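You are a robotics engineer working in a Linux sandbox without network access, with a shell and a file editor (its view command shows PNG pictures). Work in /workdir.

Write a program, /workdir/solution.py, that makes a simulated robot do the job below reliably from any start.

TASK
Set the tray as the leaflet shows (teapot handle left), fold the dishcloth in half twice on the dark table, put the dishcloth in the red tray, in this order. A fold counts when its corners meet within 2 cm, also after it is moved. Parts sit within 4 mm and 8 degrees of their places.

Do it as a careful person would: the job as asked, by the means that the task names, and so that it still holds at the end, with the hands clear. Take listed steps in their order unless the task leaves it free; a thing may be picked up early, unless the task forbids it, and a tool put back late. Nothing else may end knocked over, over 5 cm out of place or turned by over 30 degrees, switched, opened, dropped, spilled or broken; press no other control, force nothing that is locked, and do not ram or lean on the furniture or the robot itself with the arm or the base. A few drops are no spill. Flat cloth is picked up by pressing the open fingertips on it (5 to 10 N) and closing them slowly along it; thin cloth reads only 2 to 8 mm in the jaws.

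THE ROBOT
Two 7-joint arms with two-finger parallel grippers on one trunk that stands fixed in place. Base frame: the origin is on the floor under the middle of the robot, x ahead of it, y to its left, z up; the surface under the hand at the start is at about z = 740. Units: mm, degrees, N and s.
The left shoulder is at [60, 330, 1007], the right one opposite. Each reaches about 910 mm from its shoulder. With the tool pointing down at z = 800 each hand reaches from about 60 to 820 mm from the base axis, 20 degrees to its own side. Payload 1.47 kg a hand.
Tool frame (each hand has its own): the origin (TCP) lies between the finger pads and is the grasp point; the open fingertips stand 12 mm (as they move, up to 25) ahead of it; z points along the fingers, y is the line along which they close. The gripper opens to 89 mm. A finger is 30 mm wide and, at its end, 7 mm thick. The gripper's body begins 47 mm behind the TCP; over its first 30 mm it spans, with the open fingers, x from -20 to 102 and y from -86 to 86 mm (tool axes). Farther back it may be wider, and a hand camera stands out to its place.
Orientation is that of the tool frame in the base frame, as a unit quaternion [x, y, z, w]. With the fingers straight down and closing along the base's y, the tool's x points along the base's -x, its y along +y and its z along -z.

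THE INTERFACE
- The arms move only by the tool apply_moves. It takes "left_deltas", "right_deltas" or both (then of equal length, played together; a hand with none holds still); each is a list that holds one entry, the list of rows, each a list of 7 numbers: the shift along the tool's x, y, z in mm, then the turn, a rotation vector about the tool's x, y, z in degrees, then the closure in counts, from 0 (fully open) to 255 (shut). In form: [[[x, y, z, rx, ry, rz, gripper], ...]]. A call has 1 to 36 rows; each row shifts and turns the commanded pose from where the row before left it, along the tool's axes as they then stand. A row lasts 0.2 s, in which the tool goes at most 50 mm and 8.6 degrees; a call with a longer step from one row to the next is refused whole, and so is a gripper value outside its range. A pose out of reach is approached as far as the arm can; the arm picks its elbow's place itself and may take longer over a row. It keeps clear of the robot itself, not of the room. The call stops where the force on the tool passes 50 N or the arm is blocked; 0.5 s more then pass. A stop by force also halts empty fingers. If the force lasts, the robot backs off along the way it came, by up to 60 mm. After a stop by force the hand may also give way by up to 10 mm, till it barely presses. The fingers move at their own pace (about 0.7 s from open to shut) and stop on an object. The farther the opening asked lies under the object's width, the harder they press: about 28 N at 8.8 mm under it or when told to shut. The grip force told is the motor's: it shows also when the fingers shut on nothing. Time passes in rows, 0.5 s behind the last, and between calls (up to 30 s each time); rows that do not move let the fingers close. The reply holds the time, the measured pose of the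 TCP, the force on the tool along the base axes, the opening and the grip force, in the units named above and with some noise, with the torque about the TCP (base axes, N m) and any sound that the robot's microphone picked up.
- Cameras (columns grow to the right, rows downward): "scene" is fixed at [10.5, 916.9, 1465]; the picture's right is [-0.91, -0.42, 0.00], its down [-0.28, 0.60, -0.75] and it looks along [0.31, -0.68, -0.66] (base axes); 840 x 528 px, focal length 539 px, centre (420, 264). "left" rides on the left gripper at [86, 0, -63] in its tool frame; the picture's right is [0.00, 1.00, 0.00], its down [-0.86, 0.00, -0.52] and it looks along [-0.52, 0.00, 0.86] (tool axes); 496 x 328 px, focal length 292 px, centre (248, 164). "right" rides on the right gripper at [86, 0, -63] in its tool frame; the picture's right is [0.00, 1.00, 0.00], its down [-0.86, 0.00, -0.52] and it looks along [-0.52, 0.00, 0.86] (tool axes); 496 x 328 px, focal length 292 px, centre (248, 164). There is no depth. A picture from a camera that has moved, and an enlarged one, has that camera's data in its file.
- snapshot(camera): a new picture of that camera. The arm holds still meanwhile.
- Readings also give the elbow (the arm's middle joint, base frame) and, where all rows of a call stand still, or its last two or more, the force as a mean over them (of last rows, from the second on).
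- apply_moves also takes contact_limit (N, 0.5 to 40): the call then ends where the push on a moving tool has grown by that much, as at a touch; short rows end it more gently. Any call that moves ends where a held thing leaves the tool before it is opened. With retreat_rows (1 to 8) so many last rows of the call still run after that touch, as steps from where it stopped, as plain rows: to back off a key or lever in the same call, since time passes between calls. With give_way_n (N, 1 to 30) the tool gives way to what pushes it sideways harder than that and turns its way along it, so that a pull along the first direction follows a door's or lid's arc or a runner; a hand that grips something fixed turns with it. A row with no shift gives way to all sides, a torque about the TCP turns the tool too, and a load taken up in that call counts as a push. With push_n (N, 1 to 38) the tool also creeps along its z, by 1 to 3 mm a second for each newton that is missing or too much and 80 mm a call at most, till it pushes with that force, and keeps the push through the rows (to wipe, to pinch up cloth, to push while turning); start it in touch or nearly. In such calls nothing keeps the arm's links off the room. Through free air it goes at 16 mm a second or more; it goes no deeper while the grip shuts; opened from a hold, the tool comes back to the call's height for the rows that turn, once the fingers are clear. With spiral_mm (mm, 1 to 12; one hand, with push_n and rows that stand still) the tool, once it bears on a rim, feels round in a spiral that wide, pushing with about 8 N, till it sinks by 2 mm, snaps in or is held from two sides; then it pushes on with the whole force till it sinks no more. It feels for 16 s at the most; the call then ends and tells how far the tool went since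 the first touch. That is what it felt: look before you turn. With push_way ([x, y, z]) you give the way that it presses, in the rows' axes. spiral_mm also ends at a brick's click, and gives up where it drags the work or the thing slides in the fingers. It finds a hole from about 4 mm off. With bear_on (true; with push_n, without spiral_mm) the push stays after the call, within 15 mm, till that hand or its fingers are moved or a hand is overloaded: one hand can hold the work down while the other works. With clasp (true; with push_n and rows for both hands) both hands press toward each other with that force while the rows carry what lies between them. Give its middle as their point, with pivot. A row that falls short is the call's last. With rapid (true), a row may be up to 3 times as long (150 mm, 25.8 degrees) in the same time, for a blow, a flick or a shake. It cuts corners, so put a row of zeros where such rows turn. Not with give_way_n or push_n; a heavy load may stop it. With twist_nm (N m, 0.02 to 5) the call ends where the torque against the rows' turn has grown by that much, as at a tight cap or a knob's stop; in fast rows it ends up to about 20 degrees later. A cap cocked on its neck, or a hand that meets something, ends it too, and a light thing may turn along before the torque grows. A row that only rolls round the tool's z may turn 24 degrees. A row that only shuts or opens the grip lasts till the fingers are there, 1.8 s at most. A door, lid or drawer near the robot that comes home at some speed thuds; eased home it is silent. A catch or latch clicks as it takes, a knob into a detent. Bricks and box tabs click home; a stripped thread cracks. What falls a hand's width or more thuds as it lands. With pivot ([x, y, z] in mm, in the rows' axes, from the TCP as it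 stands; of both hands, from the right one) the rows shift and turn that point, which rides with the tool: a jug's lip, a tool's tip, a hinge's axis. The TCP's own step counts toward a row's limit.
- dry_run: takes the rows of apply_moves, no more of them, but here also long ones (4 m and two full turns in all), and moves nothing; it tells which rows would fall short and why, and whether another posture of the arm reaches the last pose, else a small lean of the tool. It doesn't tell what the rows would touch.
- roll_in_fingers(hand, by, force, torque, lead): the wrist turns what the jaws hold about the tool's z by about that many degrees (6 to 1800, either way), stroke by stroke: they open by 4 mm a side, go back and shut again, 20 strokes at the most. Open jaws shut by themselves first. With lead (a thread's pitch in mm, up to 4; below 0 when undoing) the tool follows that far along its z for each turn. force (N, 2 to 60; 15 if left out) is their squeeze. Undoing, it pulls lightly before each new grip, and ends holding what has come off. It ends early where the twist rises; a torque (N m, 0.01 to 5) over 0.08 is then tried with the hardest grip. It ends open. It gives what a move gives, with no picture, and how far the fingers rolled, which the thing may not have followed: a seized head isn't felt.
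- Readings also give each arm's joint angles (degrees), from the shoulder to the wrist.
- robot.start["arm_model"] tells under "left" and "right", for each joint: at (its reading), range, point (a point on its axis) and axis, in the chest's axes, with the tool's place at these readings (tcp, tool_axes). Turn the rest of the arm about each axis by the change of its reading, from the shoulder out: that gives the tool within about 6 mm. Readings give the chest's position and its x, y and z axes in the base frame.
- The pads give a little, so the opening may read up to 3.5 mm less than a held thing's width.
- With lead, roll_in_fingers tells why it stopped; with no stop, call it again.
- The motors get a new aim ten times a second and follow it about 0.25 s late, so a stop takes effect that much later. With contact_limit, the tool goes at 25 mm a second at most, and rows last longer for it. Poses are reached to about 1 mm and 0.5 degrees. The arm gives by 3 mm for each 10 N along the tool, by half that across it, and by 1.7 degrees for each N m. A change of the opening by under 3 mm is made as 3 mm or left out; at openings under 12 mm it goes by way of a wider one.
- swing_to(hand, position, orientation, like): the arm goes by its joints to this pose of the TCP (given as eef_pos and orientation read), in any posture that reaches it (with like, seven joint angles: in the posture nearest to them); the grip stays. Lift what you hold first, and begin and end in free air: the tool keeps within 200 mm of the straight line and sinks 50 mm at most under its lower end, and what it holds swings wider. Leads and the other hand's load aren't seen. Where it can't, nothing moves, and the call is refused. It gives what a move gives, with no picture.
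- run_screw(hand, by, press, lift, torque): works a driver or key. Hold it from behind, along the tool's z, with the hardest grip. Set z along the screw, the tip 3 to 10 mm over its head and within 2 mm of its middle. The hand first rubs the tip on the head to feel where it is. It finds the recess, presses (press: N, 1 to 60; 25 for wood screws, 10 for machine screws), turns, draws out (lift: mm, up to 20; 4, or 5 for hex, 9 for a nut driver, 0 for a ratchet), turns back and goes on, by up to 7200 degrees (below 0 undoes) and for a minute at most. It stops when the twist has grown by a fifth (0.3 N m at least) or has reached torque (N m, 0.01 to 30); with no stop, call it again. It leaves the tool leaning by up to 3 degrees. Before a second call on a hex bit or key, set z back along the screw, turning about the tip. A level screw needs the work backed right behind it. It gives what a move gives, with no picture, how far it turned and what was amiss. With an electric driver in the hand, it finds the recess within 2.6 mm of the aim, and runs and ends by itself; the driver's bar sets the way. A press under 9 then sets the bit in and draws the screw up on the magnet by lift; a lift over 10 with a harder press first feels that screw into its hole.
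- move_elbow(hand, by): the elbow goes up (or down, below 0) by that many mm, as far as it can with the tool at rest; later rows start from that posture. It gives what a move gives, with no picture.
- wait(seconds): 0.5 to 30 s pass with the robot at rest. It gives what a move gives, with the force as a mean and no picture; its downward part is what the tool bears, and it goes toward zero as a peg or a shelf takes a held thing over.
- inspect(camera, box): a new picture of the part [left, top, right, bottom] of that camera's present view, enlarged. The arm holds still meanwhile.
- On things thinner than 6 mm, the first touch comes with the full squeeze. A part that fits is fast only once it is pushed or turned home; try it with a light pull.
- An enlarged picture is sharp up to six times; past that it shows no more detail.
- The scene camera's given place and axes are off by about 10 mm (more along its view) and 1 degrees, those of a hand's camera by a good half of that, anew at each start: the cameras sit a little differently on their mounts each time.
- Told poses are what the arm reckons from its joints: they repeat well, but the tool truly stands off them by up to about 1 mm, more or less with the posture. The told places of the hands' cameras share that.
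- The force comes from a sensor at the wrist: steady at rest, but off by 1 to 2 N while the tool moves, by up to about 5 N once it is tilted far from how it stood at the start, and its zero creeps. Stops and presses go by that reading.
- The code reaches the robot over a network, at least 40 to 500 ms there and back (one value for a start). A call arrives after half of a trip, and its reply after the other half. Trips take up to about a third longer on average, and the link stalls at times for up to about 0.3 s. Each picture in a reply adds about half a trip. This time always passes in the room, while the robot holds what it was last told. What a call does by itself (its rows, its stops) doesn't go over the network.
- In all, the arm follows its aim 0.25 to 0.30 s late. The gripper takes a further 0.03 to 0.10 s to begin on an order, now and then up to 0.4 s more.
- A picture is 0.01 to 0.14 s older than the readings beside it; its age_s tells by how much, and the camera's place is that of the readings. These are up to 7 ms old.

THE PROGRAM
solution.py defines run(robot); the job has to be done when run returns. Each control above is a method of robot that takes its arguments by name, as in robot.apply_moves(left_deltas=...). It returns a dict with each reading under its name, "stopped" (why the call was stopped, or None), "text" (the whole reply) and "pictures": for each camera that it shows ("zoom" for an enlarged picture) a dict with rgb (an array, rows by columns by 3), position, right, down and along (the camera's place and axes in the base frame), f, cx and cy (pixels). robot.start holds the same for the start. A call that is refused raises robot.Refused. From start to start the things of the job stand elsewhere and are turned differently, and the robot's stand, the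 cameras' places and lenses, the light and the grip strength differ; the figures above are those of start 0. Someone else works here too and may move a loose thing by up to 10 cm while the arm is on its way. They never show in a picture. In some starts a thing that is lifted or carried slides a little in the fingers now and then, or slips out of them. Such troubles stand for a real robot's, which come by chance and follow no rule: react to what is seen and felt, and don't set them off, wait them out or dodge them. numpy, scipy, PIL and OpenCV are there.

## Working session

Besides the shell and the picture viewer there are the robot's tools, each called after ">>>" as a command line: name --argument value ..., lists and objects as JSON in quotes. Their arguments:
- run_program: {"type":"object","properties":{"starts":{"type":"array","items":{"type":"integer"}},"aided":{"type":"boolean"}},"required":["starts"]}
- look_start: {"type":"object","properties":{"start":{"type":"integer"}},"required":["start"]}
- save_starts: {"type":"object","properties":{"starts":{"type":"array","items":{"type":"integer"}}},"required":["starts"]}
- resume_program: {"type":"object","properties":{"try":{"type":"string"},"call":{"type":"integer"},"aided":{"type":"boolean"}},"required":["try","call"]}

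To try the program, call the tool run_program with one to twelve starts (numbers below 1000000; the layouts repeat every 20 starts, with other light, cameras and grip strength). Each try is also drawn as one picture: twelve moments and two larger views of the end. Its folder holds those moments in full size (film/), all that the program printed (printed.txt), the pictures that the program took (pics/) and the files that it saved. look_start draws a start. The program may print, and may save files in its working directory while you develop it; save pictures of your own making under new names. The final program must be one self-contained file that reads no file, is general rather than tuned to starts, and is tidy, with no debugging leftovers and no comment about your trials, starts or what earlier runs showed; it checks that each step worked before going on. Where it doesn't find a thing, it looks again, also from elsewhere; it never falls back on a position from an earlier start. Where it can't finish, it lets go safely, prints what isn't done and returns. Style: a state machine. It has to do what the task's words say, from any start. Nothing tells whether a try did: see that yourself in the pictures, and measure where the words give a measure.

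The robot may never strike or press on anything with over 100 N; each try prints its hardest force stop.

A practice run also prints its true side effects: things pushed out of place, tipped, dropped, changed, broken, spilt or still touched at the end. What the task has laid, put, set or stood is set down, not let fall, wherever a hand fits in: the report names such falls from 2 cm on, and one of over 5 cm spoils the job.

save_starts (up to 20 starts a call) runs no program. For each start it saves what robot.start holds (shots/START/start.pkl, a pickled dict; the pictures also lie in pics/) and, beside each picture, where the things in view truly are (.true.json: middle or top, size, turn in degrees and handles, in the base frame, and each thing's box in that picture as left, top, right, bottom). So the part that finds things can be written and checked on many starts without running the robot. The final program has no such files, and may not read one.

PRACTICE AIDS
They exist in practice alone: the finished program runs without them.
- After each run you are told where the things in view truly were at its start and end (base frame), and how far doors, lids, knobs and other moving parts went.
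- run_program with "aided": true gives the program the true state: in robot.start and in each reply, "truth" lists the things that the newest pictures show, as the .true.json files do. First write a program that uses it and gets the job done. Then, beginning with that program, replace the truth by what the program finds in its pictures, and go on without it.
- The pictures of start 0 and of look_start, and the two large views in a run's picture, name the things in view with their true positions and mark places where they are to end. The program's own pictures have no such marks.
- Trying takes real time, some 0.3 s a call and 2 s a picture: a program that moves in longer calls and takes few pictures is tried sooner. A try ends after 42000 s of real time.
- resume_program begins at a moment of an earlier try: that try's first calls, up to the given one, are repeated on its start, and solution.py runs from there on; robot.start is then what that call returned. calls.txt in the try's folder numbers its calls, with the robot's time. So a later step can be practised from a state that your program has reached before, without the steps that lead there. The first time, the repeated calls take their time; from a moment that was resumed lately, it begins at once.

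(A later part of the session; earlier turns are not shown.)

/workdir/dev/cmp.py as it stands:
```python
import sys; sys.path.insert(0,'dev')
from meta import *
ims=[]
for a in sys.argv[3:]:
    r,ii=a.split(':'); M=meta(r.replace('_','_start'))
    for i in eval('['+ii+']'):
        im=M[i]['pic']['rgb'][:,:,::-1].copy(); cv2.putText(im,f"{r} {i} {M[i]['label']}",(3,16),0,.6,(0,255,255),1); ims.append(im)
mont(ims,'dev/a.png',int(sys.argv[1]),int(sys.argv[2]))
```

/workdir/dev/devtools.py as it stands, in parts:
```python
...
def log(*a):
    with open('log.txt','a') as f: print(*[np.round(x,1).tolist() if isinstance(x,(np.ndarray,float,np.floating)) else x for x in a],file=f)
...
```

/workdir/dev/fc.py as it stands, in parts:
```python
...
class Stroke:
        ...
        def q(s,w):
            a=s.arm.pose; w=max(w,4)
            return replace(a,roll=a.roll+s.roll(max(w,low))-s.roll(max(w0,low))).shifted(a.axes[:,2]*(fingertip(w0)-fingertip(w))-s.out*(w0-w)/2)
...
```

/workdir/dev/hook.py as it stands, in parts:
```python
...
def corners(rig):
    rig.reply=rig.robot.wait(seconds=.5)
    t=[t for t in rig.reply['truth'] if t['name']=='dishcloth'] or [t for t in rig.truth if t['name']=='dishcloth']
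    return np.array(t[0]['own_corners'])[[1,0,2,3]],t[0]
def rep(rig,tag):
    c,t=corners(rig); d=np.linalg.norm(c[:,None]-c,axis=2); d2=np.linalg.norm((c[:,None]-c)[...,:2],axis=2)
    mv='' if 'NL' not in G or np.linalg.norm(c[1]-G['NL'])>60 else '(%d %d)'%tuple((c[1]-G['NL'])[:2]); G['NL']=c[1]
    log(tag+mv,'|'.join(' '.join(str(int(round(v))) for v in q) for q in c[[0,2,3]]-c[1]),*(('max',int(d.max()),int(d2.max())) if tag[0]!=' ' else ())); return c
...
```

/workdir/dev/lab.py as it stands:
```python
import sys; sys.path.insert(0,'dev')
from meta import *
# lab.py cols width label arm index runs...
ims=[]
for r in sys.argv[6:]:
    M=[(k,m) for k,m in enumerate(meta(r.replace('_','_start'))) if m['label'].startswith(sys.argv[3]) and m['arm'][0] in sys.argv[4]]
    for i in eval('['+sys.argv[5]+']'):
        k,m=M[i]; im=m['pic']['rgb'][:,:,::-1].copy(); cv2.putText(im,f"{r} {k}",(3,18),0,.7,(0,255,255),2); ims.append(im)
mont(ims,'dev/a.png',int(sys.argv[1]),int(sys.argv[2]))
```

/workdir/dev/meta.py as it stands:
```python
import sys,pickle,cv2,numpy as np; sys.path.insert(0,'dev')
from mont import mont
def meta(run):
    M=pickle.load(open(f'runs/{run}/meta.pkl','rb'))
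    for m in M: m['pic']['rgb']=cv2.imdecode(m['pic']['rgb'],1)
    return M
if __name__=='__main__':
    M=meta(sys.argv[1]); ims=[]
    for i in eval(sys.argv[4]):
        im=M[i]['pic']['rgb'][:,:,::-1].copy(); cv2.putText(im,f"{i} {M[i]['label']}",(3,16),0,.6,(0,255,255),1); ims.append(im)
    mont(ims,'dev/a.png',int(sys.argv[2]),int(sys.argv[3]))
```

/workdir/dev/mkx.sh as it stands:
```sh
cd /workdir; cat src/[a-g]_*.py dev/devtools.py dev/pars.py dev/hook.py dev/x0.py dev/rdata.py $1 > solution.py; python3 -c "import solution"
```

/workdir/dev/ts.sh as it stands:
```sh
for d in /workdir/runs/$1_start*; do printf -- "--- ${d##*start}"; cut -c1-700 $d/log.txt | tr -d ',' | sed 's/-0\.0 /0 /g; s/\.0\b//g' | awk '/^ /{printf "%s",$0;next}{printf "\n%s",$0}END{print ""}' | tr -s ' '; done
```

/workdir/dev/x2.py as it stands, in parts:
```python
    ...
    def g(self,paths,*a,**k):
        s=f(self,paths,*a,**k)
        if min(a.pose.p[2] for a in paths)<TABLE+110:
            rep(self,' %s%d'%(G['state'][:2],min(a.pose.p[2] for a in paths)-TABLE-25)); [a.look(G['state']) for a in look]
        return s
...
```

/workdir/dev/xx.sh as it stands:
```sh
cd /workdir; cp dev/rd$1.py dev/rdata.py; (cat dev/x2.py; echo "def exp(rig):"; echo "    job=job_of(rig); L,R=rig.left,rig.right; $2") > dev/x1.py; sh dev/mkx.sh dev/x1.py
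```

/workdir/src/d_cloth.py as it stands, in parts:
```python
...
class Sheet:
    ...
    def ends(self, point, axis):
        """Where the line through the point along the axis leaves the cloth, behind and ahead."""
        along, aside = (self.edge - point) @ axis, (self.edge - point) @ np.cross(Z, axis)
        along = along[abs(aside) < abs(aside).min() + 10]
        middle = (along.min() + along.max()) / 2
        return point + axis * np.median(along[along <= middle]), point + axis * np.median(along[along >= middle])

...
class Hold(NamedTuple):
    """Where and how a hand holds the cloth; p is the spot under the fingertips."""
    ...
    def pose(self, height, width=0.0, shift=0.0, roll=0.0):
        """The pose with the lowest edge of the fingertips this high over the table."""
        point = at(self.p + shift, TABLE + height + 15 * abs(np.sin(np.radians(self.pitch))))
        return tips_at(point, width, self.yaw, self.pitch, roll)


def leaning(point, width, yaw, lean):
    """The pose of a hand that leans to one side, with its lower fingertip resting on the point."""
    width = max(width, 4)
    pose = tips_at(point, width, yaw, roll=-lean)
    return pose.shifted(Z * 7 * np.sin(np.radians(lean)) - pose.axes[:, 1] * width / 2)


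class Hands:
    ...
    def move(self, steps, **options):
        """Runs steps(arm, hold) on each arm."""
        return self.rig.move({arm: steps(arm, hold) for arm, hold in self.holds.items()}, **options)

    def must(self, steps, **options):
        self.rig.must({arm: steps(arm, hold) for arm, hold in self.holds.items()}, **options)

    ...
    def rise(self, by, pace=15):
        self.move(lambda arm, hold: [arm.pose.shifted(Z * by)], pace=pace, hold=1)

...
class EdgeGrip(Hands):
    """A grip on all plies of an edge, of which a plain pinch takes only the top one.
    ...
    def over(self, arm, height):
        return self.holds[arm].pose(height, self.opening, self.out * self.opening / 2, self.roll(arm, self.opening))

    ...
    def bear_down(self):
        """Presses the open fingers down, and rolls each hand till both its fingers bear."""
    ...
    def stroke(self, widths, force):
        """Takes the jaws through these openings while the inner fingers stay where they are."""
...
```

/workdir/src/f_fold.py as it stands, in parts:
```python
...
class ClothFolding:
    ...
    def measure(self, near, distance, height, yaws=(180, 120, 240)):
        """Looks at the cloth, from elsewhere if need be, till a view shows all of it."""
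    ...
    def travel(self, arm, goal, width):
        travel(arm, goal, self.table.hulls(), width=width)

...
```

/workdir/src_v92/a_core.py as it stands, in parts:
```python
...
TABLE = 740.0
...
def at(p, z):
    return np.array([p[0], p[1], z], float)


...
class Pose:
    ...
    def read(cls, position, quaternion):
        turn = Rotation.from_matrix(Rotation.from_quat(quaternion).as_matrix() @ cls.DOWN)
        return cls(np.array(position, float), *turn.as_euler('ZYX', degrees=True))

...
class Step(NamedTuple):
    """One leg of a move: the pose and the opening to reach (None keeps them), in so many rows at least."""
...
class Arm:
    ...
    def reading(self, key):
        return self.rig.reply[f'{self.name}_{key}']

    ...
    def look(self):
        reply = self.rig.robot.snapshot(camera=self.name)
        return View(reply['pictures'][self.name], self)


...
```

>>> resume_program --try "101_start168" --call 267 --aided true

```text
start 168: the program ran to its end; ended at 473 s after 16 calls; force stops 0; side effects: none; picture: runs/104_start168/film.png
truly, at the start (base frame, mm): clay teapot middle [324.0, 327.0, 772.0], turned -3.0 degrees; tea strainer middle [302.0, 192.0, 758.0], turned 75.0 degrees; teapot lid middle [299.0, 106.0, 756.0], turned 96.0 degrees; green tea caddy middle [401.0, 210.0, 775.0], turned 91.0 degrees; caddy lid middle [417.0, 93.0, 750.0], turned -84.0 degrees; tasting cup middle [323.0, 465.0, 765.0], turned 72.0 degrees; tasting cup middle [492.0, 542.0, 765.0], turned -27.0 degrees; tasting cup middle [629.0, 555.0, 765.0], turned 134.0 degrees; tasting cup middle [429.0, 456.0, 765.0], turned -8.0 degrees; dishcloth middle [425.0, -88.0, 741.0], its own corners [[251.0, 57.0, 741.0], [248.0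, -217.0, 741.0], [591.0, -227.0, 741.0], [594.0, 47.0, 742.0]], 100% lying open; dark table top [580.0, 50.0, 740.0], turned -90.0 degrees; towel basket top [450.0, -350.0, 745.0], turned -90.0 degrees; bamboo tea tray middle [535.0, 275.0, 748.0], turned -90.0 degrees; tea tray leaflet middle [762.0, 263.0, 873.0], turned -84.0 degrees
truly, at the end (base frame, mm): clay teapot middle [581.0, 321.0, 780.0], turned 179.0 degrees; tea strainer middle [569.0, 296.0, 796.0], turned 105.0 degrees; teapot lid middle [569.0, 296.0, 823.0], turned 135.0 degrees; green tea caddy middle [575.0, 188.0, 783.0], turned 71.0 degrees; caddy lid middle [575.0, 188.0, 814.0], turned -114.0 degrees; tasting cup middle [482.0, 244.0, 773.0], turned -77.0 degrees; tasting cup middle [482.0, 308.0, 773.0], turned 73.0 degrees; tasting cup middle [483.0, 372.0, 773.0], turned 145.0 degrees; tasting cup middle [483.0, 180.0, 773.0], turned -48.0 degrees; dishcloth middle [451.0, -358.0, 749.0], its own corners [[367.0, -284.0, 747.0], [376.0, -285.0, 756.0], [368.0, -312.0, 755.0], [380.0, -288.0, 746.0]], 28% lying open; dark table top [580.0, 50.0, 740.0], turned -90.0 degrees; towel basket top [450.0, -350.0, 745.0], turned -90.0 degrees; red tray middle [450.0, -350.0, 755.0], turned -90.0 degrees; bamboo tea tray middle [535.0, 275.0, 748.0], turned -90.0 degrees; tea tray leaflet middle [762.0, 263.0, 873.0], turned -84.0 degrees
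```

```bash
cd /workdir; sh dev/ts.sh 104; sh dev/xx.sh 167 "rel3(job)"
```

```text
--- 168
HELD 8 -1 8|-1 -26 8|13 -4 -1 max 27 26 w 2.3 [449.6 -413.9 787.2] op(-1 1) 8 -1 8|0 -26 8|13 -5 -1 up(0 -1) 9 -1 9|1 -28 8|13 -4 -1 up(0 0) 9 -1 9|1 -28 8|13 -4 -1 up(0 0) 9 -1 9|1 -28 8|13 -4 -1
```

>>> resume_program --try "101_start167" --call 270 --aided true

```text
start 167: the program ran to its end; ended at 530 s after 16 calls; force stops 0; side effects: none; picture: runs/105_start167/film.png
truly, at the start (base frame, mm): clay teapot middle [389.0, 343.0, 772.0], turned -6.0 degrees; tea strainer middle [338.0, 209.0, 758.0], turned 98.0 degrees; teapot lid middle [331.0, 126.0, 756.0], turned 94.0 degrees; green tea caddy middle [435.0, 198.0, 775.0], turned 83.0 degrees; caddy lid middle [452.0, 122.0, 750.0], turned 83.0 degrees; tasting cup middle [645.0, 488.0, 765.0], turned 62.0 degrees; tasting cup middle [624.0, 588.0, 765.0], turned 146.0 degrees; tasting cup middle [429.0, 483.0, 765.0], turned -67.0 degrees; tasting cup middle [451.0, 575.0, 765.0], turned -150.0 degrees; dishcloth middle [532.0, -87.0, 741.0], its own corners [[365.0, 66.0, 741.0], [349.0, -206.0, 741.0], [691.0, -233.0, 741.0], [707.0, 41.0, 742.0]], 100% lying open; dark table top [630.0, 50.0, 740.0], turned -90.0 degrees; towel basket top [500.0, -350.0, 745.0], turned -90.0 degrees; bamboo tea tray middle [585.0, 275.0, 748.0], turned -90.0 degrees; red tray middle [500.0, -350.0, 755.0], turned -90.0 degrees
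truly, at the end (base frame, mm): clay teapot middle [630.0, 322.0, 780.0], turned -177.0 degrees; teapot lid middle [619.0, 294.0, 823.0], turned -165.0 degrees; green tea caddy middle [625.0, 186.0, 783.0], turned 63.0 degrees; caddy lid middle [625.0, 186.0, 814.0], turned 84.0 degrees; tasting cup middle [533.0, 244.0, 773.0], turned -98.0 degrees; tasting cup middle [534.0, 371.0, 773.0], turned -114.0 degrees; tasting cup middle [532.0, 179.0, 773.0], turned -99.0 degrees; tasting cup middle [533.0, 308.0, 773.0], turned -50.0 degrees; dishcloth middle [491.0, -345.0, 751.0], its own corners [[397.0, -295.0, 748.0], [405.0, -279.0, 755.0], [398.0, -314.0, 754.0], [405.0, -296.0, 746.0]], 29% lying open; dark table top [630.0, 50.0, 740.0], turned -90.0 degrees; towel basket top [500.0, -350.0, 745.0], turned -90.0 degrees; red tray middle [500.0, -350.0, 755.0], turned -90.0 degrees; bamboo tea tray middle [585.0, 275.0, 748.0], turned -90.0 degrees
```

```bash
cd /workdir; sh dev/ts.sh 105; python3 dev/cmp.py 4 360 104_168:1,2,3,5 105_167:1,2,3,5
```

```text
--- 167
HELD 9 16 7|2 -20 6|9 -1 -2 max 36 36 w 1.9 [500.4 -413.5 779.2] op(0 0) 9 16 7|2 -20 6|9 -1 -2 up(1 0) 8 16 7|1 -19 6|8 -1 -2 up(0 0) 8 16 7|1 -19 6|8 -1 -2 up(0 0) 8 16 7|1 -19 6|8 -1 -2
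```

View /workdir/dev/a.png

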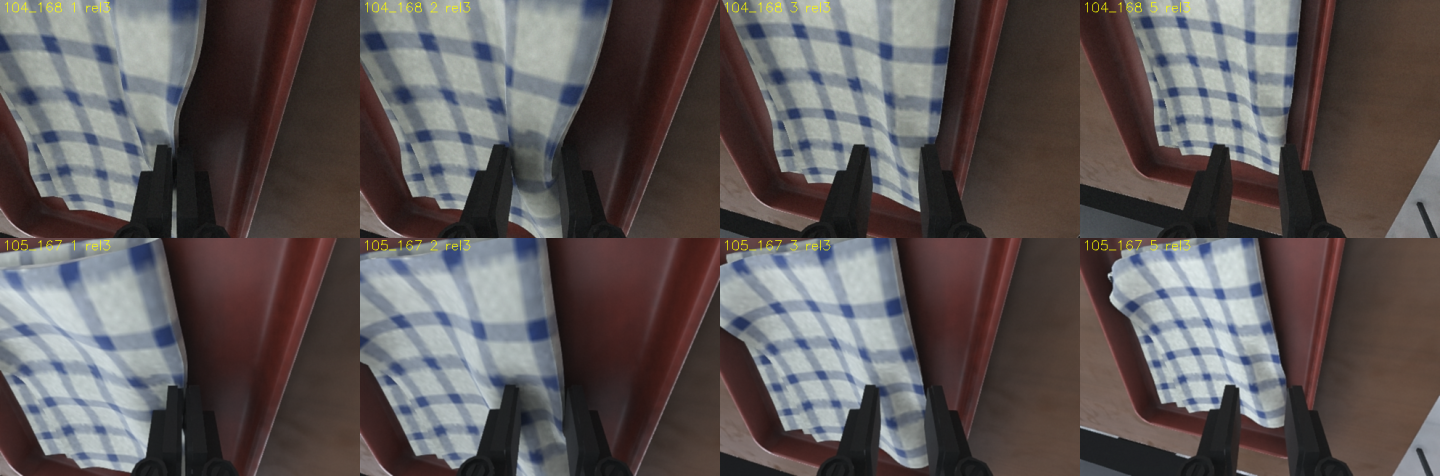

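```bash
cd /workdir; cat >> dev/x2.py <<'E'
def dress(job,arm,by,F=8,dx=30,op=44,yaw=180,z=5,inset=9):
    rig=job.rig; c,_=corners(rig); p=at((c[1,0]+dx,c[:,1].max()-inset),TABLE); g=EdgeGrip(rig,{arm:Hold(p,yaw)},-Y,op,4+z/2); g.drop[arm]=-1.; g.FORCE=F; g.OUTER_SHARE=.4
    job.travel(arm,g.over(arm,60),op); g.bear_down(); rep(rig,' on'); log(' drop',g.drop[arm]); arm.look()
    g.stroke(np.linspace(op,op-by,int(by/4)+1)[1:],F); rep(rig,' st'); arm.look(); g.rise(50,10); rep(rig,'DRESS')
E
sh dev/xx.sh 168 "rel3(job); dress(job,R,16); top(rig,'a'); dress(job,R,8); top(rig,'b')"
```

```text
(no output)
```

>>> resume_program --try "101_start168" --call 267 --aided true

```text
start 168: the program ran to its end; ended at 513 s after 48 calls; force stops 0; side effects: none; picture: runs/106_start168/film.png
truly, at the start (base frame, mm): clay teapot middle [324.0, 327.0, 772.0], turned -3.0 degrees; tea strainer middle [302.0, 192.0, 758.0], turned 75.0 degrees; teapot lid middle [299.0, 106.0, 756.0], turned 96.0 degrees; green tea caddy middle [401.0, 210.0, 775.0], turned 91.0 degrees; caddy lid middle [417.0, 93.0, 750.0], turned -84.0 degrees; tasting cup middle [323.0, 465.0, 765.0], turned 72.0 degrees; tasting cup middle [492.0, 542.0, 765.0], turned -27.0 degrees; tasting cup middle [629.0, 555.0, 765.0], turned 134.0 degrees; tasting cup middle [429.0, 456.0, 765.0], turned -8.0 degrees; dishcloth middle [425.0, -88.0, 741.0], its own corners [[251.0, 57.0, 741.0], [248.0, -217.0, 741.0], [591.0, -227.0, 741.0], [594.0, 47.0, 742.0]], 100% lying open; dark table top [580.0, 50.0, 740.0], turned -90.0 degrees; towel basket top [450.0, -350.0, 745.0], turned -90.0 degrees; bamboo tea tray middle [535.0, 275.0, 748.0], turned -90.0 degrees; tea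 tray leaflet middle [762.0, 263.0, 873.0], turned -84.0 degrees
truly, at the end (base frame, mm): clay teapot middle [581.0, 321.0, 780.0], turned 179.0 degrees; tea strainer middle [569.0, 296.0, 796.0], turned 105.0 degrees; teapot lid middle [569.0, 296.0, 823.0], turned 135.0 degrees; green tea caddy middle [575.0, 188.0, 783.0], turned 71.0 degrees; caddy lid middle [575.0, 188.0, 814.0], turned -114.0 degrees; tasting cup middle [482.0, 244.0, 773.0], turned -77.0 degrees; tasting cup middle [482.0, 308.0, 773.0], turned 73.0 degrees; tasting cup middle [483.0, 372.0, 773.0], turned 145.0 degrees; tasting cup middle [483.0, 180.0, 773.0], turned -48.0 degrees; dishcloth middle [451.0, -352.0, 749.0], its own corners [[372.0, -272.0, 747.0], [381.0, -274.0, 753.0], [375.0, -291.0, 758.0], [385.0, -278.0, 746.0]], 27% lying open; dark table top [580.0, 50.0, 740.0], turned -90.0 degrees; towel basket top [450.0, -350.0, 745.0], turned -90.0 degrees; red tray middle [450.0, -350.0, 755.0], turned -90.0 degrees; bamboo tea tray middle [535.0, 275.0, 748.0], turned -90.0 degrees; tea tray leaflet middle [762.0, 263.0, 873.0], turned -84.0 degrees
```

```bash
cd /workdir; sh dev/ts.sh 106
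```

```text
--- 168
HELD 8 -1 8|-1 -26 8|13 -4 -1 max 27 26 w 2.3 [449.6 -413.9 787.2] op(-1 1) 8 -1 8|0 -26 8|13 -5 -1 up(1 -1) 8 -1 9|0 -28 8|12 -4 -1 up(0 0) 8 -1 9|0 -28 8|12 -4 -1 up(0 0) 8 -1 9|0 -28 8|12 -4 -1 on(0 0) 8 0 2|0 -28 6|13 -4 -2 drop -1.8 st(1 -2) 9 1 2|2 -13 12|13 -4 -2
DRESS(1 8) 8 -1 7|2 -19 11|13 -5 -1 max 22 19 on(0 0) 8 -1 1|3 -21 12|13 -6 -2 drop -1.8 st(1 -3) 8 0 1|5 -10 13|13 -5 -2
DRESS(1 9) 9 -2 6|3 -19 11|13 -6 -1 max 22 19
```

```bash
cd /workdir; grep -l "EdgeGrip\|edge_grip" dev/*.py | tr '\n' ' '; ls runs | sed 's/_start/:/' | awk -F: '{a[$1]=a[$1]" "$2}END{for(k in a)print k":"a[k]}' | sort | sed -n '44,75p' | tr '\n' ';'; ls runs/060_*/ 
```

```text
dev/hook.py dev/x1.py dev/x2.py 045: 100 102 103 104 105 106;046: 106 107 108 109 110 111 112 115;047: 113 114 116 117 118 119 120 121 122 123;048: 0 1 10 13 3 4 6 7;049: 124 125 126 127 128 129 130 131;050: 1 11 16 7 8 9;051: 21 27 28 29 31 35;052: 41 47 48 55;053: 8;054: 131;055: 126 129 131 132 133 134;056: 126 129 131 132 133 134;057: 126;058: 126;059: 135 136;060: 136;061: 126;062: 137 138 139 140 141 142 143 144;063: 138;064: 138;065: 138;066: 138;067: 138;068: 138;069: 138;070: 138;071: 138;072: 138;073: 138;074: 138;075: 138;076: 138;calls.txt
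film
film.png
log.txt
meta.pkl
pics
printed.txt
solution.py
z.png
```

```bash
cd /workdir; awk '/def take_stack/,/def check_in_tray/' runs/062_start138/solution.py | cut -c1-170; for r in 062 063 064 065 066 067; do sh dev/ts.sh $r | grep -v "TEA\|slide\|TROUBLE" | cut -c1-330; done | head -70
```

```text
    def take_stack(self):
        """Grips all four plies by the second crease while the left hand holds the corners down."""
        sheet = self.sheet
        self.locate_red_tray()
        crease, open_edge = sheet.ends(sheet.centre, sheet.y)
        hold = Hold(crease + sheet.y * 72, sheet.turn + 180, -10)
        self.hands = grip = EdgeGrip(self.rig, {self.right: hold}, -sheet.y, 82, 4)
        self.travel(self.right, grip.over(self.right, 110), grip.opening)
        self.confirm_unmoved()
        self.right.move(grip.over(self.right, 45))
        pin = Hold(sheet.ends(open_edge - sheet.y * 28, sheet.x)[0] + sheet.x * 24, sheet.turn, -20)
        self.travel(self.left, pin.pose(100, 0, Y * 120), 0)
        self.left.move(pin.pose(50), pin.pose(10), pace=20, hold=1)
        self.left.move(Step(rows=4), push_n=8, bear_on=True)
        grip.take()
        self.left.move(self.left.pose.shifted(Z * 25), pace=15)
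        self.withdraw_left()
        if not grip.have_cloth(4.5):
            grip.give_back()
            raise Trouble('the fingers did not get all plies of the folded dishcloth')
        return self.lay_in_tray

    def lay_in_tray(self):
        """Draws the stack over the tray's rim, lets the arch spring open and pats it flat."""
        red, arm = self.table.red_tray, self.right
        hold, y = Hold(red.centre, red.turn + 180), way(red.turn + 90)
        path = ((220, 55), (140, 62), (85, 55), (27, 38), (3, 22), (0, 18))
        self.hands.must(lambda *_: [hold.pose(height, 0, y * behind) for behind, height in path], pace=15, hold=1)
        arm.move(*[Step(hold.pose(18, w, -y * (w - 12) / 2), w) for w in (36, 60, 85)], hold=3)
        arm.move(arm.pose.shifted(Z * 60), Step(hold.pose(60, 0, -y * 32), 0, 4), pace=15, hold=1)
        arm.move(hold.pose(16, 0, -y * 32), pace=8, hold=1)
        arm.move(Step(rows=3), push_n=4)
        self.hands.rise(70, 20)
        self.sheet.centre = red.centre
        return self.check_in_tray

    def check_in_tray(self):
--- 137
--- 138
e1 [-2 1 -11 2] [178 285] w 6 5.6 l-3/2 r7 l0/0 r-3 down(-2 4) 3 -48 19|4 -48 11|11 -2 -2 sw1(0 0) 7 -1 13|6 -6 11|12 -2 -1
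STACK(1 -1) 7 0 10|5 -9 13|11 -2 -1 max 16 11 sz 181 140 st -3 7 w 0 10.4
_TRAY 9 -6 -2|-12 -28 -35|15 5 -2 max 53 42 sz 185 145 st 3 35 UNNEAT
--- 139
--- 140
e1 [0 2 -8 2] [177 282] w 4.3 3.5 l0/2 r2 l0/0 r-1 down(-1 1) 15 -47 22|19 -45 13|9 -4 -2 sw1(0 0) 13 17 16|16 5 12|9 -4 -2
STACK(0 -1) 15 27 10|14 6 9|9 -4 -2 max 33 31 sz 176 153 st -1 19 w 0 10.1
_TRAY 13 26 8|10 7 11|10 -2 -2 max 30 29 sz 183 146 st 3 19 
_TRAY(0 1) 14 25 9|11 7 11|11 -2 -2 max 30 28 sz 181 147 st 3 17 
_TRAY(1 2) 13 23 11|11 8 9|10 -2 -2 max 28 26 sz 180 147 st 3 16 
_TRAY(0 2) 14 21 12|11 8 8|10 -2 -2 max 27 25 sz 182 146 st 3 14 
--- 141
e1 [-5 1 -11 3] [178 284] w 6.4 12.9 l11/6 r-5 l-1/0 r-1 down(12 6) 3 -47 16|9 -47 12|11 -3 -2 sw1(-7 -4) 6 7 16|10 -4 12|11 -2 -1
STACK(-13 -15) 2 13 8|9 0 11|12 3 -2 max 17 14 sz 178 147 st -8 12 w 0 11.2
_TRAY 11 -8 1|9 -14 -29|11 1 -1 max 33 16 sz 178 147 st -8 12 
--- 142
e1 [15 -12 -29 9] [181 285]
BAD 2.3 5.2(-3 0) 18 -222 10|15 -250 15|30 -8 -2 max 250 250
e1 [5 10 -30 8] [182 279] w 4 4.8 l-6/6 r18 l0/1 r-4 down(-4 10) 22 -38 27|16 -39 8|30 -9 -4 sw1(0 1) 21 21 12|13 5 12|30 -10 -4
STACK(-9 -13) 13 30 8|10 8 13|31 -1 -4 max 37 35 sz 188 157 st 3 21 UNNEAT w 0 8.1
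_TRAY 18 12 16|5 1 6|16 6 -1 max 26 21 sz 180 141 st 9 11 
--- 143
e1 [-3 2 -9 4] [178 287] w 5.5 12.9 l6/4 r-2 l0/0 r? down(7 8) 6 -49 18|9 -50 12|9 -5 -2 sw1(-3 -1) 9 -5 10|7 -10 9|10 -4 -2
STACK(-1 -1) 9 -6 9|8 -13 13|10 -3 -2 max 20 15 sz 178 142 st -5 9 w 0 12.4
_TRAY 0 -18 -11|-2 -21 -8|22 8 20 max 46 37 sz 185 146 st 16 34 UNNEAT
--- 144
e1 [-7 2 -12 4] [180 288] w 7.9 12.5 l-1/-2 r4 l? r-2 down(0 4) 5 -52 19|10 -51 14|11 -5 -2 sw1(-1 -1) 9 -4 14|13 -10 11|12 -4 -1
STACK(1 0) 8 -2 9|12 -11 10|11 -4 -1 max 19 16 sz 179 141 st -11 10 w 0 10.9
_TRAY 8 -1 1|6 -16 -4|11 0 -7 max 17 17 sz 183 143 st -7 19 UNNEAT
_TRAY(0 0) 8 -1 1|6 -16 -4|11 0 -7 max 17 17 sz 185 143 st -7 18 
_TRAY(0 0) 8 -1 1|6 -16 -4|11 0 -7 max 17 17 sz 187 144 st -7 18 
_TRAY(0 0) 8 -1 1|6 -15 -3|11 0 -7 max 16 16 sz 184 139 st -7 17 
--- 138
S 7 0 10|5 -9 13|11 -2 -1 max 16 11
near 80 55 w 7.6 grip -13 0 10|-14 -38 19|2 -5 1 hang -13 0 10|-14 -38 19|2 -5 1 laid -13 -1 10|-13 -38 18|2 -5 1 free(-27 3) -18 1 3|-21 -40 17|2 -6 0
PAT(0 1) -17 1 2|-21 -40 14|2 -7 0 max 47 45
left 78 60 w 8.4 grip(-5 -42) 24 -20 19|9 -28 46|12 3 -28 hang 19 -22 24|5 -29 50|-10 -9 -27 laid 28 -22 24|12 -32 50|-2 -19 -31 free(10 37) 4 -1 14|-12 -10 23|-25 -65 0
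PAT(0 0) -1 0 11|-12 -10 24|-26 -66 0 max 71 70
near 46 45 w 5.6 grip(18 -8) 6 -25 34|17 -24 35|-33 -57 -16 hang 1 -24 35|12 -22 36|-134 -84 -116 laid 1 -24 35|10 -21 36|-18 -162 -13 free(-32 9) 1 -8 15|4 -18 24|12 -170 0
PAT(0 0) 0 -8 13|2 -19 22|12 -170 0 max 170 170
left 44 40 w 3.6 grip(-16 -47) 0 -14 22|8 -22 25|28 -125 -26 hang 0 -14 22|7 -21 26|29 -33 -153 laid 0 -14 23|7 -22 26|-12 -121 -23 free(18 32) -7 -2 10|-4 -15 25|-30 -153 0
PAT(1 1) -7 -2 8|-1 -11 19|-31 -154 0 max 157 157
--- 138
STACK 7 0 10|5 -9 13|11 -2 -1 max 16 11 sz 183 143 st -4 7 w 0 10.8 grip(1 -2) 5 1 11|4 -8 12|11 -1 -1 P 6 1 8|6 -14 4|11 -2 -1 P -2 13 10|-7 12 31|9 -5 0 P -3 11 11|-9 11 33|7 -6 0 P(-4 7) 11 54 0|7 54 9|9 -11 0 P(2 3) 4 32 3|0 22 34|7 -12 0 open(-1 -10) 6 39 0|0 30 26|8 -11 0 up(0 0) 6 39 0|0 30 26|8 -11 0
END(0 1) 7 38 0|0 29 26|8 -12 0 max 50 50
--- 138
STACK 7 0 10|5 -9 13|11 -2 -1 max 16 11 sz 183 143 st -4 7 w 0 10.4
STOP 488.8 the move fell short [('left' [361 -83 937] [2 15 62 113 -31 61 -84])] ['left hand out of reach approached as far as the arm can: row 7 (row 7: the arm would meet the other arm; short by 34 mm and 3 degrees)'] grip(1 -1) 5 -2 12|4 -10 13|12 -3 -1 P 9 -2 11|6 -36 6|12 -3 -1 P 9 -4 11|0 -42 3|11 -4 -1 P(4 -46) 9 -6 10|-4
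END(-1 0) 10 -4 -1|-10 -42 -21|16 0 3 max 54 49
--- 138 s 7 0 10|5 -9 13|11 -2 -1 s(-1 -5) 7 0 10|6 -9 12|12 -2 -1 s(4 16) 7 0 10|8 -10 14|12 -3 -1
12.4 up(1 13) 6 -3 10|3 -17 7|11 -4 -1 drag 8 0 5|8 -16 4|12 0 -1
END(1 3) 7 -3 10|6 -18 9|11 -2 -1 max 21 18
--- 138
270 -200 [(305 45 38 [" the arm would meet the robot's body; short by 7 mm and"]) (255 45 75 [" the arm would meet the robot's body; short by 25 mm an"]) (205 25 114 [" the arm would meet the robot's body; short by 38 mm an"]) (205 35 118 [" the arm would meet the robot's body; short by 39 mm an"]) (205 45 122 [" the arm would m
270 -100 [(305 45 0 []) (255 45 0 []) (205 25 1 []) (205 35 1 []) (205 45 1 []) (205 55 1 [])] ([53 -26 41 173 -49 39 43] [-21 -382 1289])
90 -200 [(305 45 34 [" the arm would meet the robot's body; short by 4 mm and"]) (255 45 70 [' joint 4 at its end (1 is at the shoulder); short by 21']) (205 25 109 [" the arm would meet the robot's body; short by 36 mm an"]) (205 35 114 [" the arm would meet the robot's body; short by 2 mm and"]) (205 45 117 [" the arm would me
90 -100 [(305 45 22 [" the arm would meet the robot's body; short by 8 mm and"]) (255 45 65 [" the arm would meet the robot's body; short by 32 mm an"]) (205 25 1 []) (205 35 4 [" the arm would meet the robot's body; short by 0 mm and"]) (205 45 8 [" the arm would meet the robot's body; short by 0 mm and"]) (205 55 13 [" the arm
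```

```bash
cd /workdir; cat > dev/tab.py <<'E'
import glob,re,sys
for f in sorted(glob.glob('runs/*/log.txt')):
    n=int(f[5:8])
    if n<int(sys.argv[1]): continue
    s=open(f).read(); a=re.findall(r'STACK(?:\(.*?\))? (.*?) max (\d+) (\d+)\n sz (\S+) (\S+)',s); b=re.findall(r'_TRAY(?:\(.*?\))? (.*?) max (\d+) (\d+)',s)
    if a and b and 'TEA' in s:
        p=lambda t:[[int(v) for v in q.split()] for q in t.split('|')]
        A,B=p(a[-1][0]),p(b[-1][0]); print(f[5:8],f[14:-8],'y',A[0][1],A[1][1],'>',B[0][1],B[1][1],' x',A[0][0],A[1][0],'>',B[0][0],B[1][0],' m',a[-1][1],b[-1][1])
E
python3 dev/tab.py 77
```

```text
089 153 y -2 -3 > -4 -11  x 2 20 > 4 17  m 24 21
089 154 y -7 -17 > -7 -15  x -3 7 > -2 3  m 21 16
089 155 y 21 3 > 30 5  x 2 9 > 10 9  m 24 31
089 156 y -5 -15 > -5 -13  x 6 11 > 5 5  m 22 15
089 159 y 7 -6 > -2 -9  x 1 12 > 4 12  m 20 16
089 160 y -4 -14 > -4 -13  x 5 9 > 6 9  m 19 16
100 155 y 19 10 > 25 15  x -1 5 > 2 0  m 25 31
100 157 y 1 -11 > -5 -13  x 7 4 > 5 5  m 15 15
100 161 y 5 -8 > -1 -10  x 8 14 > 6 12  m 16 17
100 163 y 0 -9 > -2 -15  x -7 -11 > 0 -9  m 27 23
100 164 y -5 -16 > -6 -18  x -2 2 > -2 0  m 18 18
100 165 y -1 -16 > -2 -15  x -3 -1 > -2 5  m 21 16
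100 166 y -5 -15 > -6 -14  x -6 -4 > -2 -1  m 16 16
101 155 y -5 -14 > -7 -15  x -3 1 > -1 4  m 15 17
101 162 y 21 -8 > 29 -5  x 17 8 > 11 5  m 32 34
101 163 y -4 -11 > -4 -13  x 4 5 > 4 3  m 15 15
101 167 y 10 -7 > 16 -20  x 11 6 > 8 1  m 17 36
101 168 y 3 -12 > 0 -28  x 15 12 > 9 0  m 17 29
101 169 y 6 -8 > 0 -13  x 8 14 > 10 11  m 16 17
101 171 y -19 -44 > 25 6  x 80 79 > 73 70  m 91 77
```

```bash
cd /workdir; cat >> dev/x2.py <<'E'
def yy(rig):
    c,_=corners(rig); d=c-c[1]; return '%d %d'%(round(d[0,1]),round(d[2,1])),c[1]
def beak(job,lean=42,lev=.8,path=((-14,34,0),(5,15,0),(20,0,0)),pics=False):
    rig=job.rig; arm=R=rig.right; sheet=job.measure(at(corners(rig)[1]['centre'],TABLE),330,9); crease=sheet.ends(sheet.centre,sheet.y)[0]; a,p0=yy(rig)
    def step(depth,width,height,lean=lean): return Step(leaning(at(crease+sheet.y*depth,TABLE+height),width,sheet.turn+180,lean),width)
    d0,w0,_=path[0]; job.travel(arm,step(d0,w0,80).pose,w0); arm.must(step(d0,w0,6),pace=15,hold=2); arm.move(step(d0,w0,-6),pace=1,contact_limit=3)
    level=arm.pose.p[2]-step(d0,w0,0).pose.p[2]; f=R.reading('force')[2]
    if pics:
        for d,w,h in path: arm.move(step(d,w,level+lev+h),pace=3,hold=1); R.look('beak'); rig.left.look('beak')
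    else: arm.move(*[step(d,w,level+lev+h) for d,w,h in path],pace=3,hold=3); R.look('beak')
    w=R.width; b,p1=yy(rig); mv=(p1-p0)[1]; d=path[-1][0]
    arm.move(step(d-3,0,30),step(d-mv-6,0,8,15),pace=6,hold=1)
    arm.move(Step(step(d-mv-6,25,8,15).pose,25,3),step(d-mv-19,25,36,15),step(d-mv-26,25,80,10),pace=6,hold=1)
    log(lean,lev,path[-1][0],'lev',level,'f',f,'w',w,'mv',int(mv),':',a,'>',b,'>',yy(rig)[0])
E
sh dev/xx.sh 168 "[beak(job,42,l) for l in (1.8,0.8,0,2.8,3.8)]"
```

```text
(no output)
```

>>> resume_program --try "101_start168" --call 258 --aided true

```text
start 168: the program ran to its end; ended at 562 s after 67 calls; force stops 0; side effects: none; picture: runs/107_start168/film.png
truly, at the start (base frame, mm): clay teapot middle [324.0, 327.0, 772.0], turned -3.0 degrees; tea strainer middle [302.0, 192.0, 758.0], turned 75.0 degrees; teapot lid middle [299.0, 106.0, 756.0], turned 96.0 degrees; green tea caddy middle [401.0, 210.0, 775.0], turned 91.0 degrees; caddy lid middle [417.0, 93.0, 750.0], turned -84.0 degrees; tasting cup middle [323.0, 465.0, 765.0], turned 72.0 degrees; tasting cup middle [492.0, 542.0, 765.0], turned -27.0 degrees; tasting cup middle [629.0, 555.0, 765.0], turned 134.0 degrees; tasting cup middle [429.0, 456.0, 765.0], turned -8.0 degrees; dishcloth middle [425.0, -88.0, 741.0], its own corners [[251.0, 57.0, 741.0], [248.0, -217.0, 741.0], [591.0, -227.0, 741.0], [594.0, 47.0, 742.0]], 100% lying open; dark table top [580.0, 50.0, 740.0], turned -90.0 degrees; towel basket top [450.0, -350.0, 745.0], turned -90.0 degrees; bamboo tea tray middle [535.0, 275.0, 748.0], turned -90.0 degrees; tea tray leaflet middle [762.0, 263.0, 873.0], turned -84.0 degrees
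truly, at the end (base frame, mm): clay teapot middle [581.0, 321.0, 780.0], turned 179.0 degrees; tea strainer middle [569.0, 296.0, 796.0], turned 105.0 degrees; teapot lid middle [569.0, 296.0, 823.0], turned 135.0 degrees; green tea caddy middle [575.0, 188.0, 783.0], turned 71.0 degrees; caddy lid middle [575.0, 188.0, 814.0], turned -114.0 degrees; tasting cup middle [482.0, 244.0, 773.0], turned -77.0 degrees; tasting cup middle [482.0, 308.0, 773.0], turned 73.0 degrees; tasting cup middle [483.0, 372.0, 773.0], turned 145.0 degrees; tasting cup middle [483.0, 180.0, 773.0], turned -48.0 degrees; dishcloth middle [407.0, -30.0, 744.0], its own corners [[326.0, 46.0, 742.0], [337.0, 47.0, 749.0], [330.0, 27.0, 750.0], [336.0, 41.0, 741.0]], 27% lying open; dark table top [580.0, 50.0, 740.0], turned -90.0 degrees; towel basket top [450.0, -350.0, 745.0], turned -90.0 degrees; red tray middle [450.0, -350.0, 755.0], turned -90.0 degrees; bamboo tea tray middle [535.0, 275.0, 748.0], turned -90.0 degrees; tea tray leaflet middle [762.0, 263.0, 873.0], turned -84.0 degrees
```

```bash
cd /workdir; sh dev/ts.sh 107; python3 dev/lab.py 5 280 beak r 0,1,2,3,4 107_168
```

```text
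--- 168
42 1.8 20 lev -1 f 0.9 w 3.9 mv 10 : 3 -12 > 1 -17 > 1 -20
42 0.8 20 lev -1 f 0.3 w 3.1 mv 8 : 1 -20 > 1 -21 > 0 -21
42 0 20 lev -1.2 f 2 w 3.1 mv 10 : 0 -21 > 1 -18 > 1 -18
42 2.8 20 lev -1.2 f 1.4 w 3.6 mv 7 : 1 -18 > 0 -19 > 0 -19
42 3.8 20 lev -0.9 f 0.6 w 3.1 mv 6 : 0 -19 > 1 -18 > 1 -19
```

```bash
cd /workdir; cat >> dev/x2.py <<'E'
def carry3(job,path=((190,58,42),(95,62,42),(20,56,42),(-45,42,30),(-60,22,15))):
    rig=job.rig; R=arm=rig.right; R.asked=0; rep(rig,'HELD'); log(' w',R.width,R.pose.p,R.pose.yaw); R.look('c'); red=job.table.red_tray
    for b,h,l in path: arm.must(leaning(red.centre+[0,b,h],0,180,l),pace=12); rep(rig,' %d'%b); R.look('c')
E
sh dev/xx.sh 168 "carry3(job)"
```

```text
(no output)
```

>>> resume_program --try "101_start168" --call 265 --aided true

```text
start 168: the program ran to its end; ended at 469 s after 19 calls; force stops 0; side effects: tasting towel is still touched; picture: runs/108_start168/film.png
truly, at the start (base frame, mm): clay teapot middle [324.0, 327.0, 772.0], turned -3.0 degrees; tea strainer middle [302.0, 192.0, 758.0], turned 75.0 degrees; teapot lid middle [299.0, 106.0, 756.0], turned 96.0 degrees; green tea caddy middle [401.0, 210.0, 775.0], turned 91.0 degrees; caddy lid middle [417.0, 93.0, 750.0], turned -84.0 degrees; tasting cup middle [323.0, 465.0, 765.0], turned 72.0 degrees; tasting cup middle [492.0, 542.0, 765.0], turned -27.0 degrees; tasting cup middle [629.0, 555.0, 765.0], turned 134.0 degrees; tasting cup middle [429.0, 456.0, 765.0], turned -8.0 degrees; dishcloth middle [425.0, -88.0, 741.0], its own corners [[251.0, 57.0, 741.0], [248.0, -217.0, 741.0], [591.0, -227.0, 741.0], [594.0, 47.0, 742.0]], 100% lying open; dark table top [580.0, 50.0, 740.0], turned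 -90.0 degrees; towel basket top [450.0, -350.0, 745.0], turned -90.0 degrees; bamboo tea tray middle [535.0, 275.0, 748.0], turned -90.0 degrees; tea tray leaflet middle [762.0, 263.0, 873.0], turned -84.0 degrees
truly, at the end (base frame, mm): clay teapot middle [581.0, 321.0, 780.0], turned 179.0 degrees; tea strainer middle [569.0, 296.0, 796.0], turned 105.0 degrees; teapot lid middle [569.0, 296.0, 823.0], turned 135.0 degrees; green tea caddy middle [575.0, 188.0, 783.0], turned 71.0 degrees; caddy lid middle [575.0, 188.0, 814.0], turned -114.0 degrees; tasting cup middle [482.0, 244.0, 773.0], turned -77.0 degrees; tasting cup middle [482.0, 308.0, 773.0], turned 73.0 degrees; tasting cup middle [483.0, 372.0, 773.0], turned 145.0 degrees; tasting cup middle [483.0, 180.0, 773.0], turned -48.0 degrees; dishcloth middle [451.0, -357.0, 751.0], its own corners [[369.0, -283.0, 747.0], [377.0, -284.0, 755.0], [368.0, -310.0, 754.0], [381.0, -288.0, 746.0]], 26% lying open; dark table top [580.0, 50.0, 740.0], turned -90.0 degrees; towel basket top [450.0, -350.0, 745.0], turned -90.0 degrees; red tray middle [450.0, -350.0, 755.0], turned -90.0 degrees; bamboo tea tray middle [535.0, 275.0, 748.0], turned -90.0 degrees; tea tray leaflet middle [762.0, 263.0, 873.0], turned -84.0 degrees
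```

```bash
cd /workdir; sh dev/ts.sh 108; sh dev/xx.sh 167 "carry3(job)"
```

```text
--- 168
HELD 12 1 6|8 -15 5|11 -3 -1 max 17 17 w 3.9 [402.4 -70.8 765.4] 177.6 190 11 4 7|6 -17 6|11 -3 -1 95 10 3 7|4 -17 4|10 -4 -1 20 10 5 6|1 -13 38|13 -3 0 -45 9 -1 9|1 -27 8|12 -4 -1 -60(3 -7) 8 -1 8|-1 -27 7|12 -5 -1
```

>>> resume_program --try "101_start167" --call 268 --aided true

```text
start 167: the program ran to its end; ended at 526 s after 19 calls; force stops 0; side effects: tasting towel is still touched; picture: runs/109_start167/film.png
truly, at the start (base frame, mm): clay teapot middle [389.0, 343.0, 772.0], turned -6.0 degrees; tea strainer middle [338.0, 209.0, 758.0], turned 98.0 degrees; teapot lid middle [331.0, 126.0, 756.0], turned 94.0 degrees; green tea caddy middle [435.0, 198.0, 775.0], turned 83.0 degrees; caddy lid middle [452.0, 122.0, 750.0], turned 83.0 degrees; tasting cup middle [645.0, 488.0, 765.0], turned 62.0 degrees; tasting cup middle [624.0, 588.0, 765.0], turned 146.0 degrees; tasting cup middle [429.0, 483.0, 765.0], turned -67.0 degrees; tasting cup middle [451.0, 575.0, 765.0], turned -150.0 degrees; dishcloth middle [532.0, -87.0, 741.0], its own corners [[365.0, 66.0, 741.0], [349.0, -206.0, 741.0], [691.0, -233.0, 741.0], [707.0, 41.0, 742.0]], 100% lying open; dark table top [630.0, 50.0, 740.0], turned -90.0 degrees; towel basket top [500.0, -350.0, 745.0], turned -90.0 degrees; bamboo tea tray middle [585.0, 275.0, 748.0], turned -90.0 degrees; red tray middle [500.0, -350.0, 755.0], turned -90.0 degrees
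truly, at the end (base frame, mm): clay teapot middle [630.0, 322.0, 780.0], turned -177.0 degrees; teapot lid middle [619.0, 294.0, 823.0], turned -165.0 degrees; green tea caddy middle [625.0, 186.0, 783.0], turned 63.0 degrees; caddy lid middle [625.0, 186.0, 814.0], turned 84.0 degrees; tasting cup middle [533.0, 244.0, 773.0], turned -98.0 degrees; tasting cup middle [534.0, 371.0, 773.0], turned -114.0 degrees; tasting cup middle [532.0, 179.0, 773.0], turned -99.0 degrees; tasting cup middle [533.0, 308.0, 773.0], turned -50.0 degrees; dishcloth middle [492.0, -346.0, 752.0], its own corners [[399.0, -294.0, 748.0], [407.0, -278.0, 755.0], [401.0, -312.0, 755.0], [407.0, -296.0, 746.0]], 28% lying open; dark table top [630.0, 50.0, 740.0], turned -90.0 degrees; towel basket top [500.0, -350.0, 745.0], turned -90.0 degrees; red tray middle [500.0, -350.0, 755.0], turned -90.0 degrees; bamboo tea tray middle [585.0, 275.0, 748.0], turned -90.0 degrees
```

```bash
cd /workdir; sh dev/ts.sh 109; python3 dev/lab.py 4 360 c r 0,1,2,3 108_168 109_167
```

```text
--- 167
HELD 9 12 7|4 -5 10|9 -3 -1 max 17 17 w 5.7 [419.8 -47.5 766.8] 180 190 6 13 7|5 -19 6|9 -1 -1 95 7 13 7|3 -19 4|9 -1 -1 20 8 19 -1|1 0 29|8 -4 -1 -45(-2 -58) 8 16 7|3 -18 7|8 -2 -2 -60(1 -7) 8 16 7|2 -18 7|8 -2 -2
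```

View /workdir/dev/a.png

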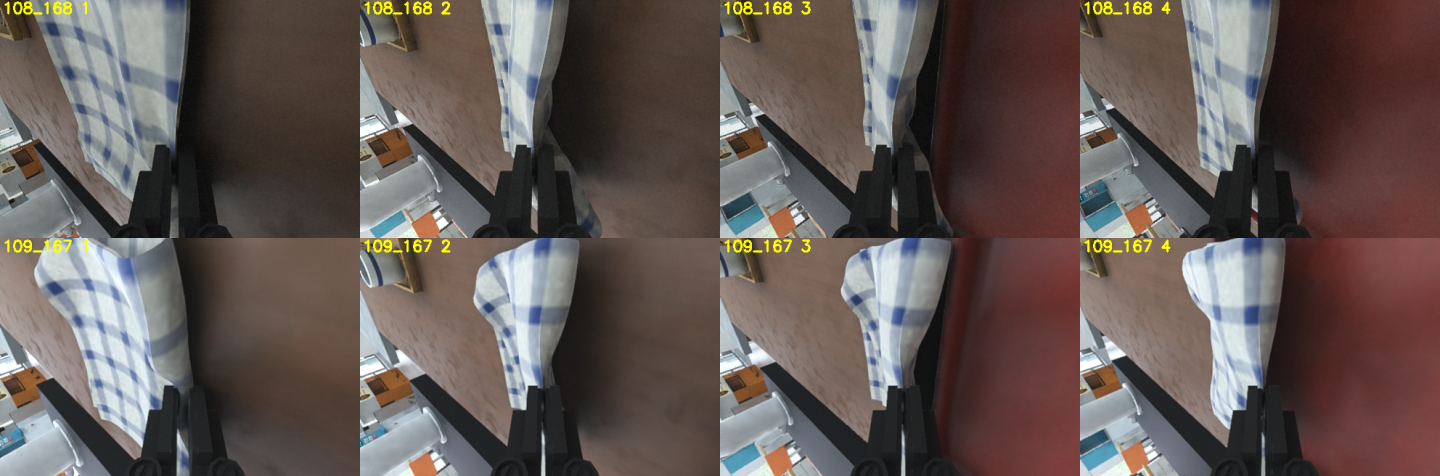

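```bash
cd /workdir; sh dev/xx.sh 168 "carry3(job,((190,72,42),(110,80,42),(60,76,42),(20,64,42),(-45,42,30),(-60,22,15)))"
```

```text
(no output)
```

>>> resume_program --try "101_start168" --call 265 --aided true

```text
start 168: the program ran to its end; ended at 471 s after 22 calls; force stops 0; side effects: tasting towel is still touched; picture: runs/110_start168/film.png
truly, at the start (base frame, mm): clay teapot middle [324.0, 327.0, 772.0], turned -3.0 degrees; tea strainer middle [302.0, 192.0, 758.0], turned 75.0 degrees; teapot lid middle [299.0, 106.0, 756.0], turned 96.0 degrees; green tea caddy middle [401.0, 210.0, 775.0], turned 91.0 degrees; caddy lid middle [417.0, 93.0, 750.0], turned -84.0 degrees; tasting cup middle [323.0, 465.0, 765.0], turned 72.0 degrees; tasting cup middle [492.0, 542.0, 765.0], turned -27.0 degrees; tasting cup middle [629.0, 555.0, 765.0], turned 134.0 degrees; tasting cup middle [429.0, 456.0, 765.0], turned -8.0 degrees; dishcloth middle [425.0, -88.0, 741.0], its own corners [[251.0, 57.0, 741.0], [248.0, -217.0, 741.0], [591.0, -227.0, 741.0], [594.0, 47.0, 742.0]], 100% lying open; dark table top [580.0, 50.0, 740.0], turned -90.0 degrees; towel basket top [450.0, -350.0, 745.0], turned -90.0 degrees; bamboo tea tray middle [535.0, 275.0, 748.0], turned -90.0 degrees; tea tray leaflet middle [762.0, 263.0, 873.0], turned -84.0 degrees
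truly, at the end (base frame, mm): clay teapot middle [581.0, 321.0, 780.0], turned 179.0 degrees; tea strainer middle [569.0, 296.0, 796.0], turned 105.0 degrees; teapot lid middle [569.0, 296.0, 823.0], turned 135.0 degrees; green tea caddy middle [575.0, 188.0, 783.0], turned 71.0 degrees; caddy lid middle [575.0, 188.0, 814.0], turned -114.0 degrees; tasting cup middle [482.0, 244.0, 773.0], turned -77.0 degrees; tasting cup middle [482.0, 308.0, 773.0], turned 73.0 degrees; tasting cup middle [483.0, 372.0, 773.0], turned 145.0 degrees; tasting cup middle [483.0, 180.0, 773.0], turned -48.0 degrees; dishcloth middle [452.0, -358.0, 751.0], its own corners [[368.0, -285.0, 748.0], [378.0, -285.0, 755.0], [369.0, -310.0, 755.0], [379.0, -291.0, 746.0]], 26% lying open; dark table top [580.0, 50.0, 740.0], turned -90.0 degrees; towel basket top [450.0, -350.0, 745.0], turned -90.0 degrees; red tray middle [450.0, -350.0, 755.0], turned -90.0 degrees; bamboo tea tray middle [535.0, 275.0, 748.0], turned -90.0 degrees; tea tray leaflet middle [762.0, 263.0, 873.0], turned -84.0 degrees
```

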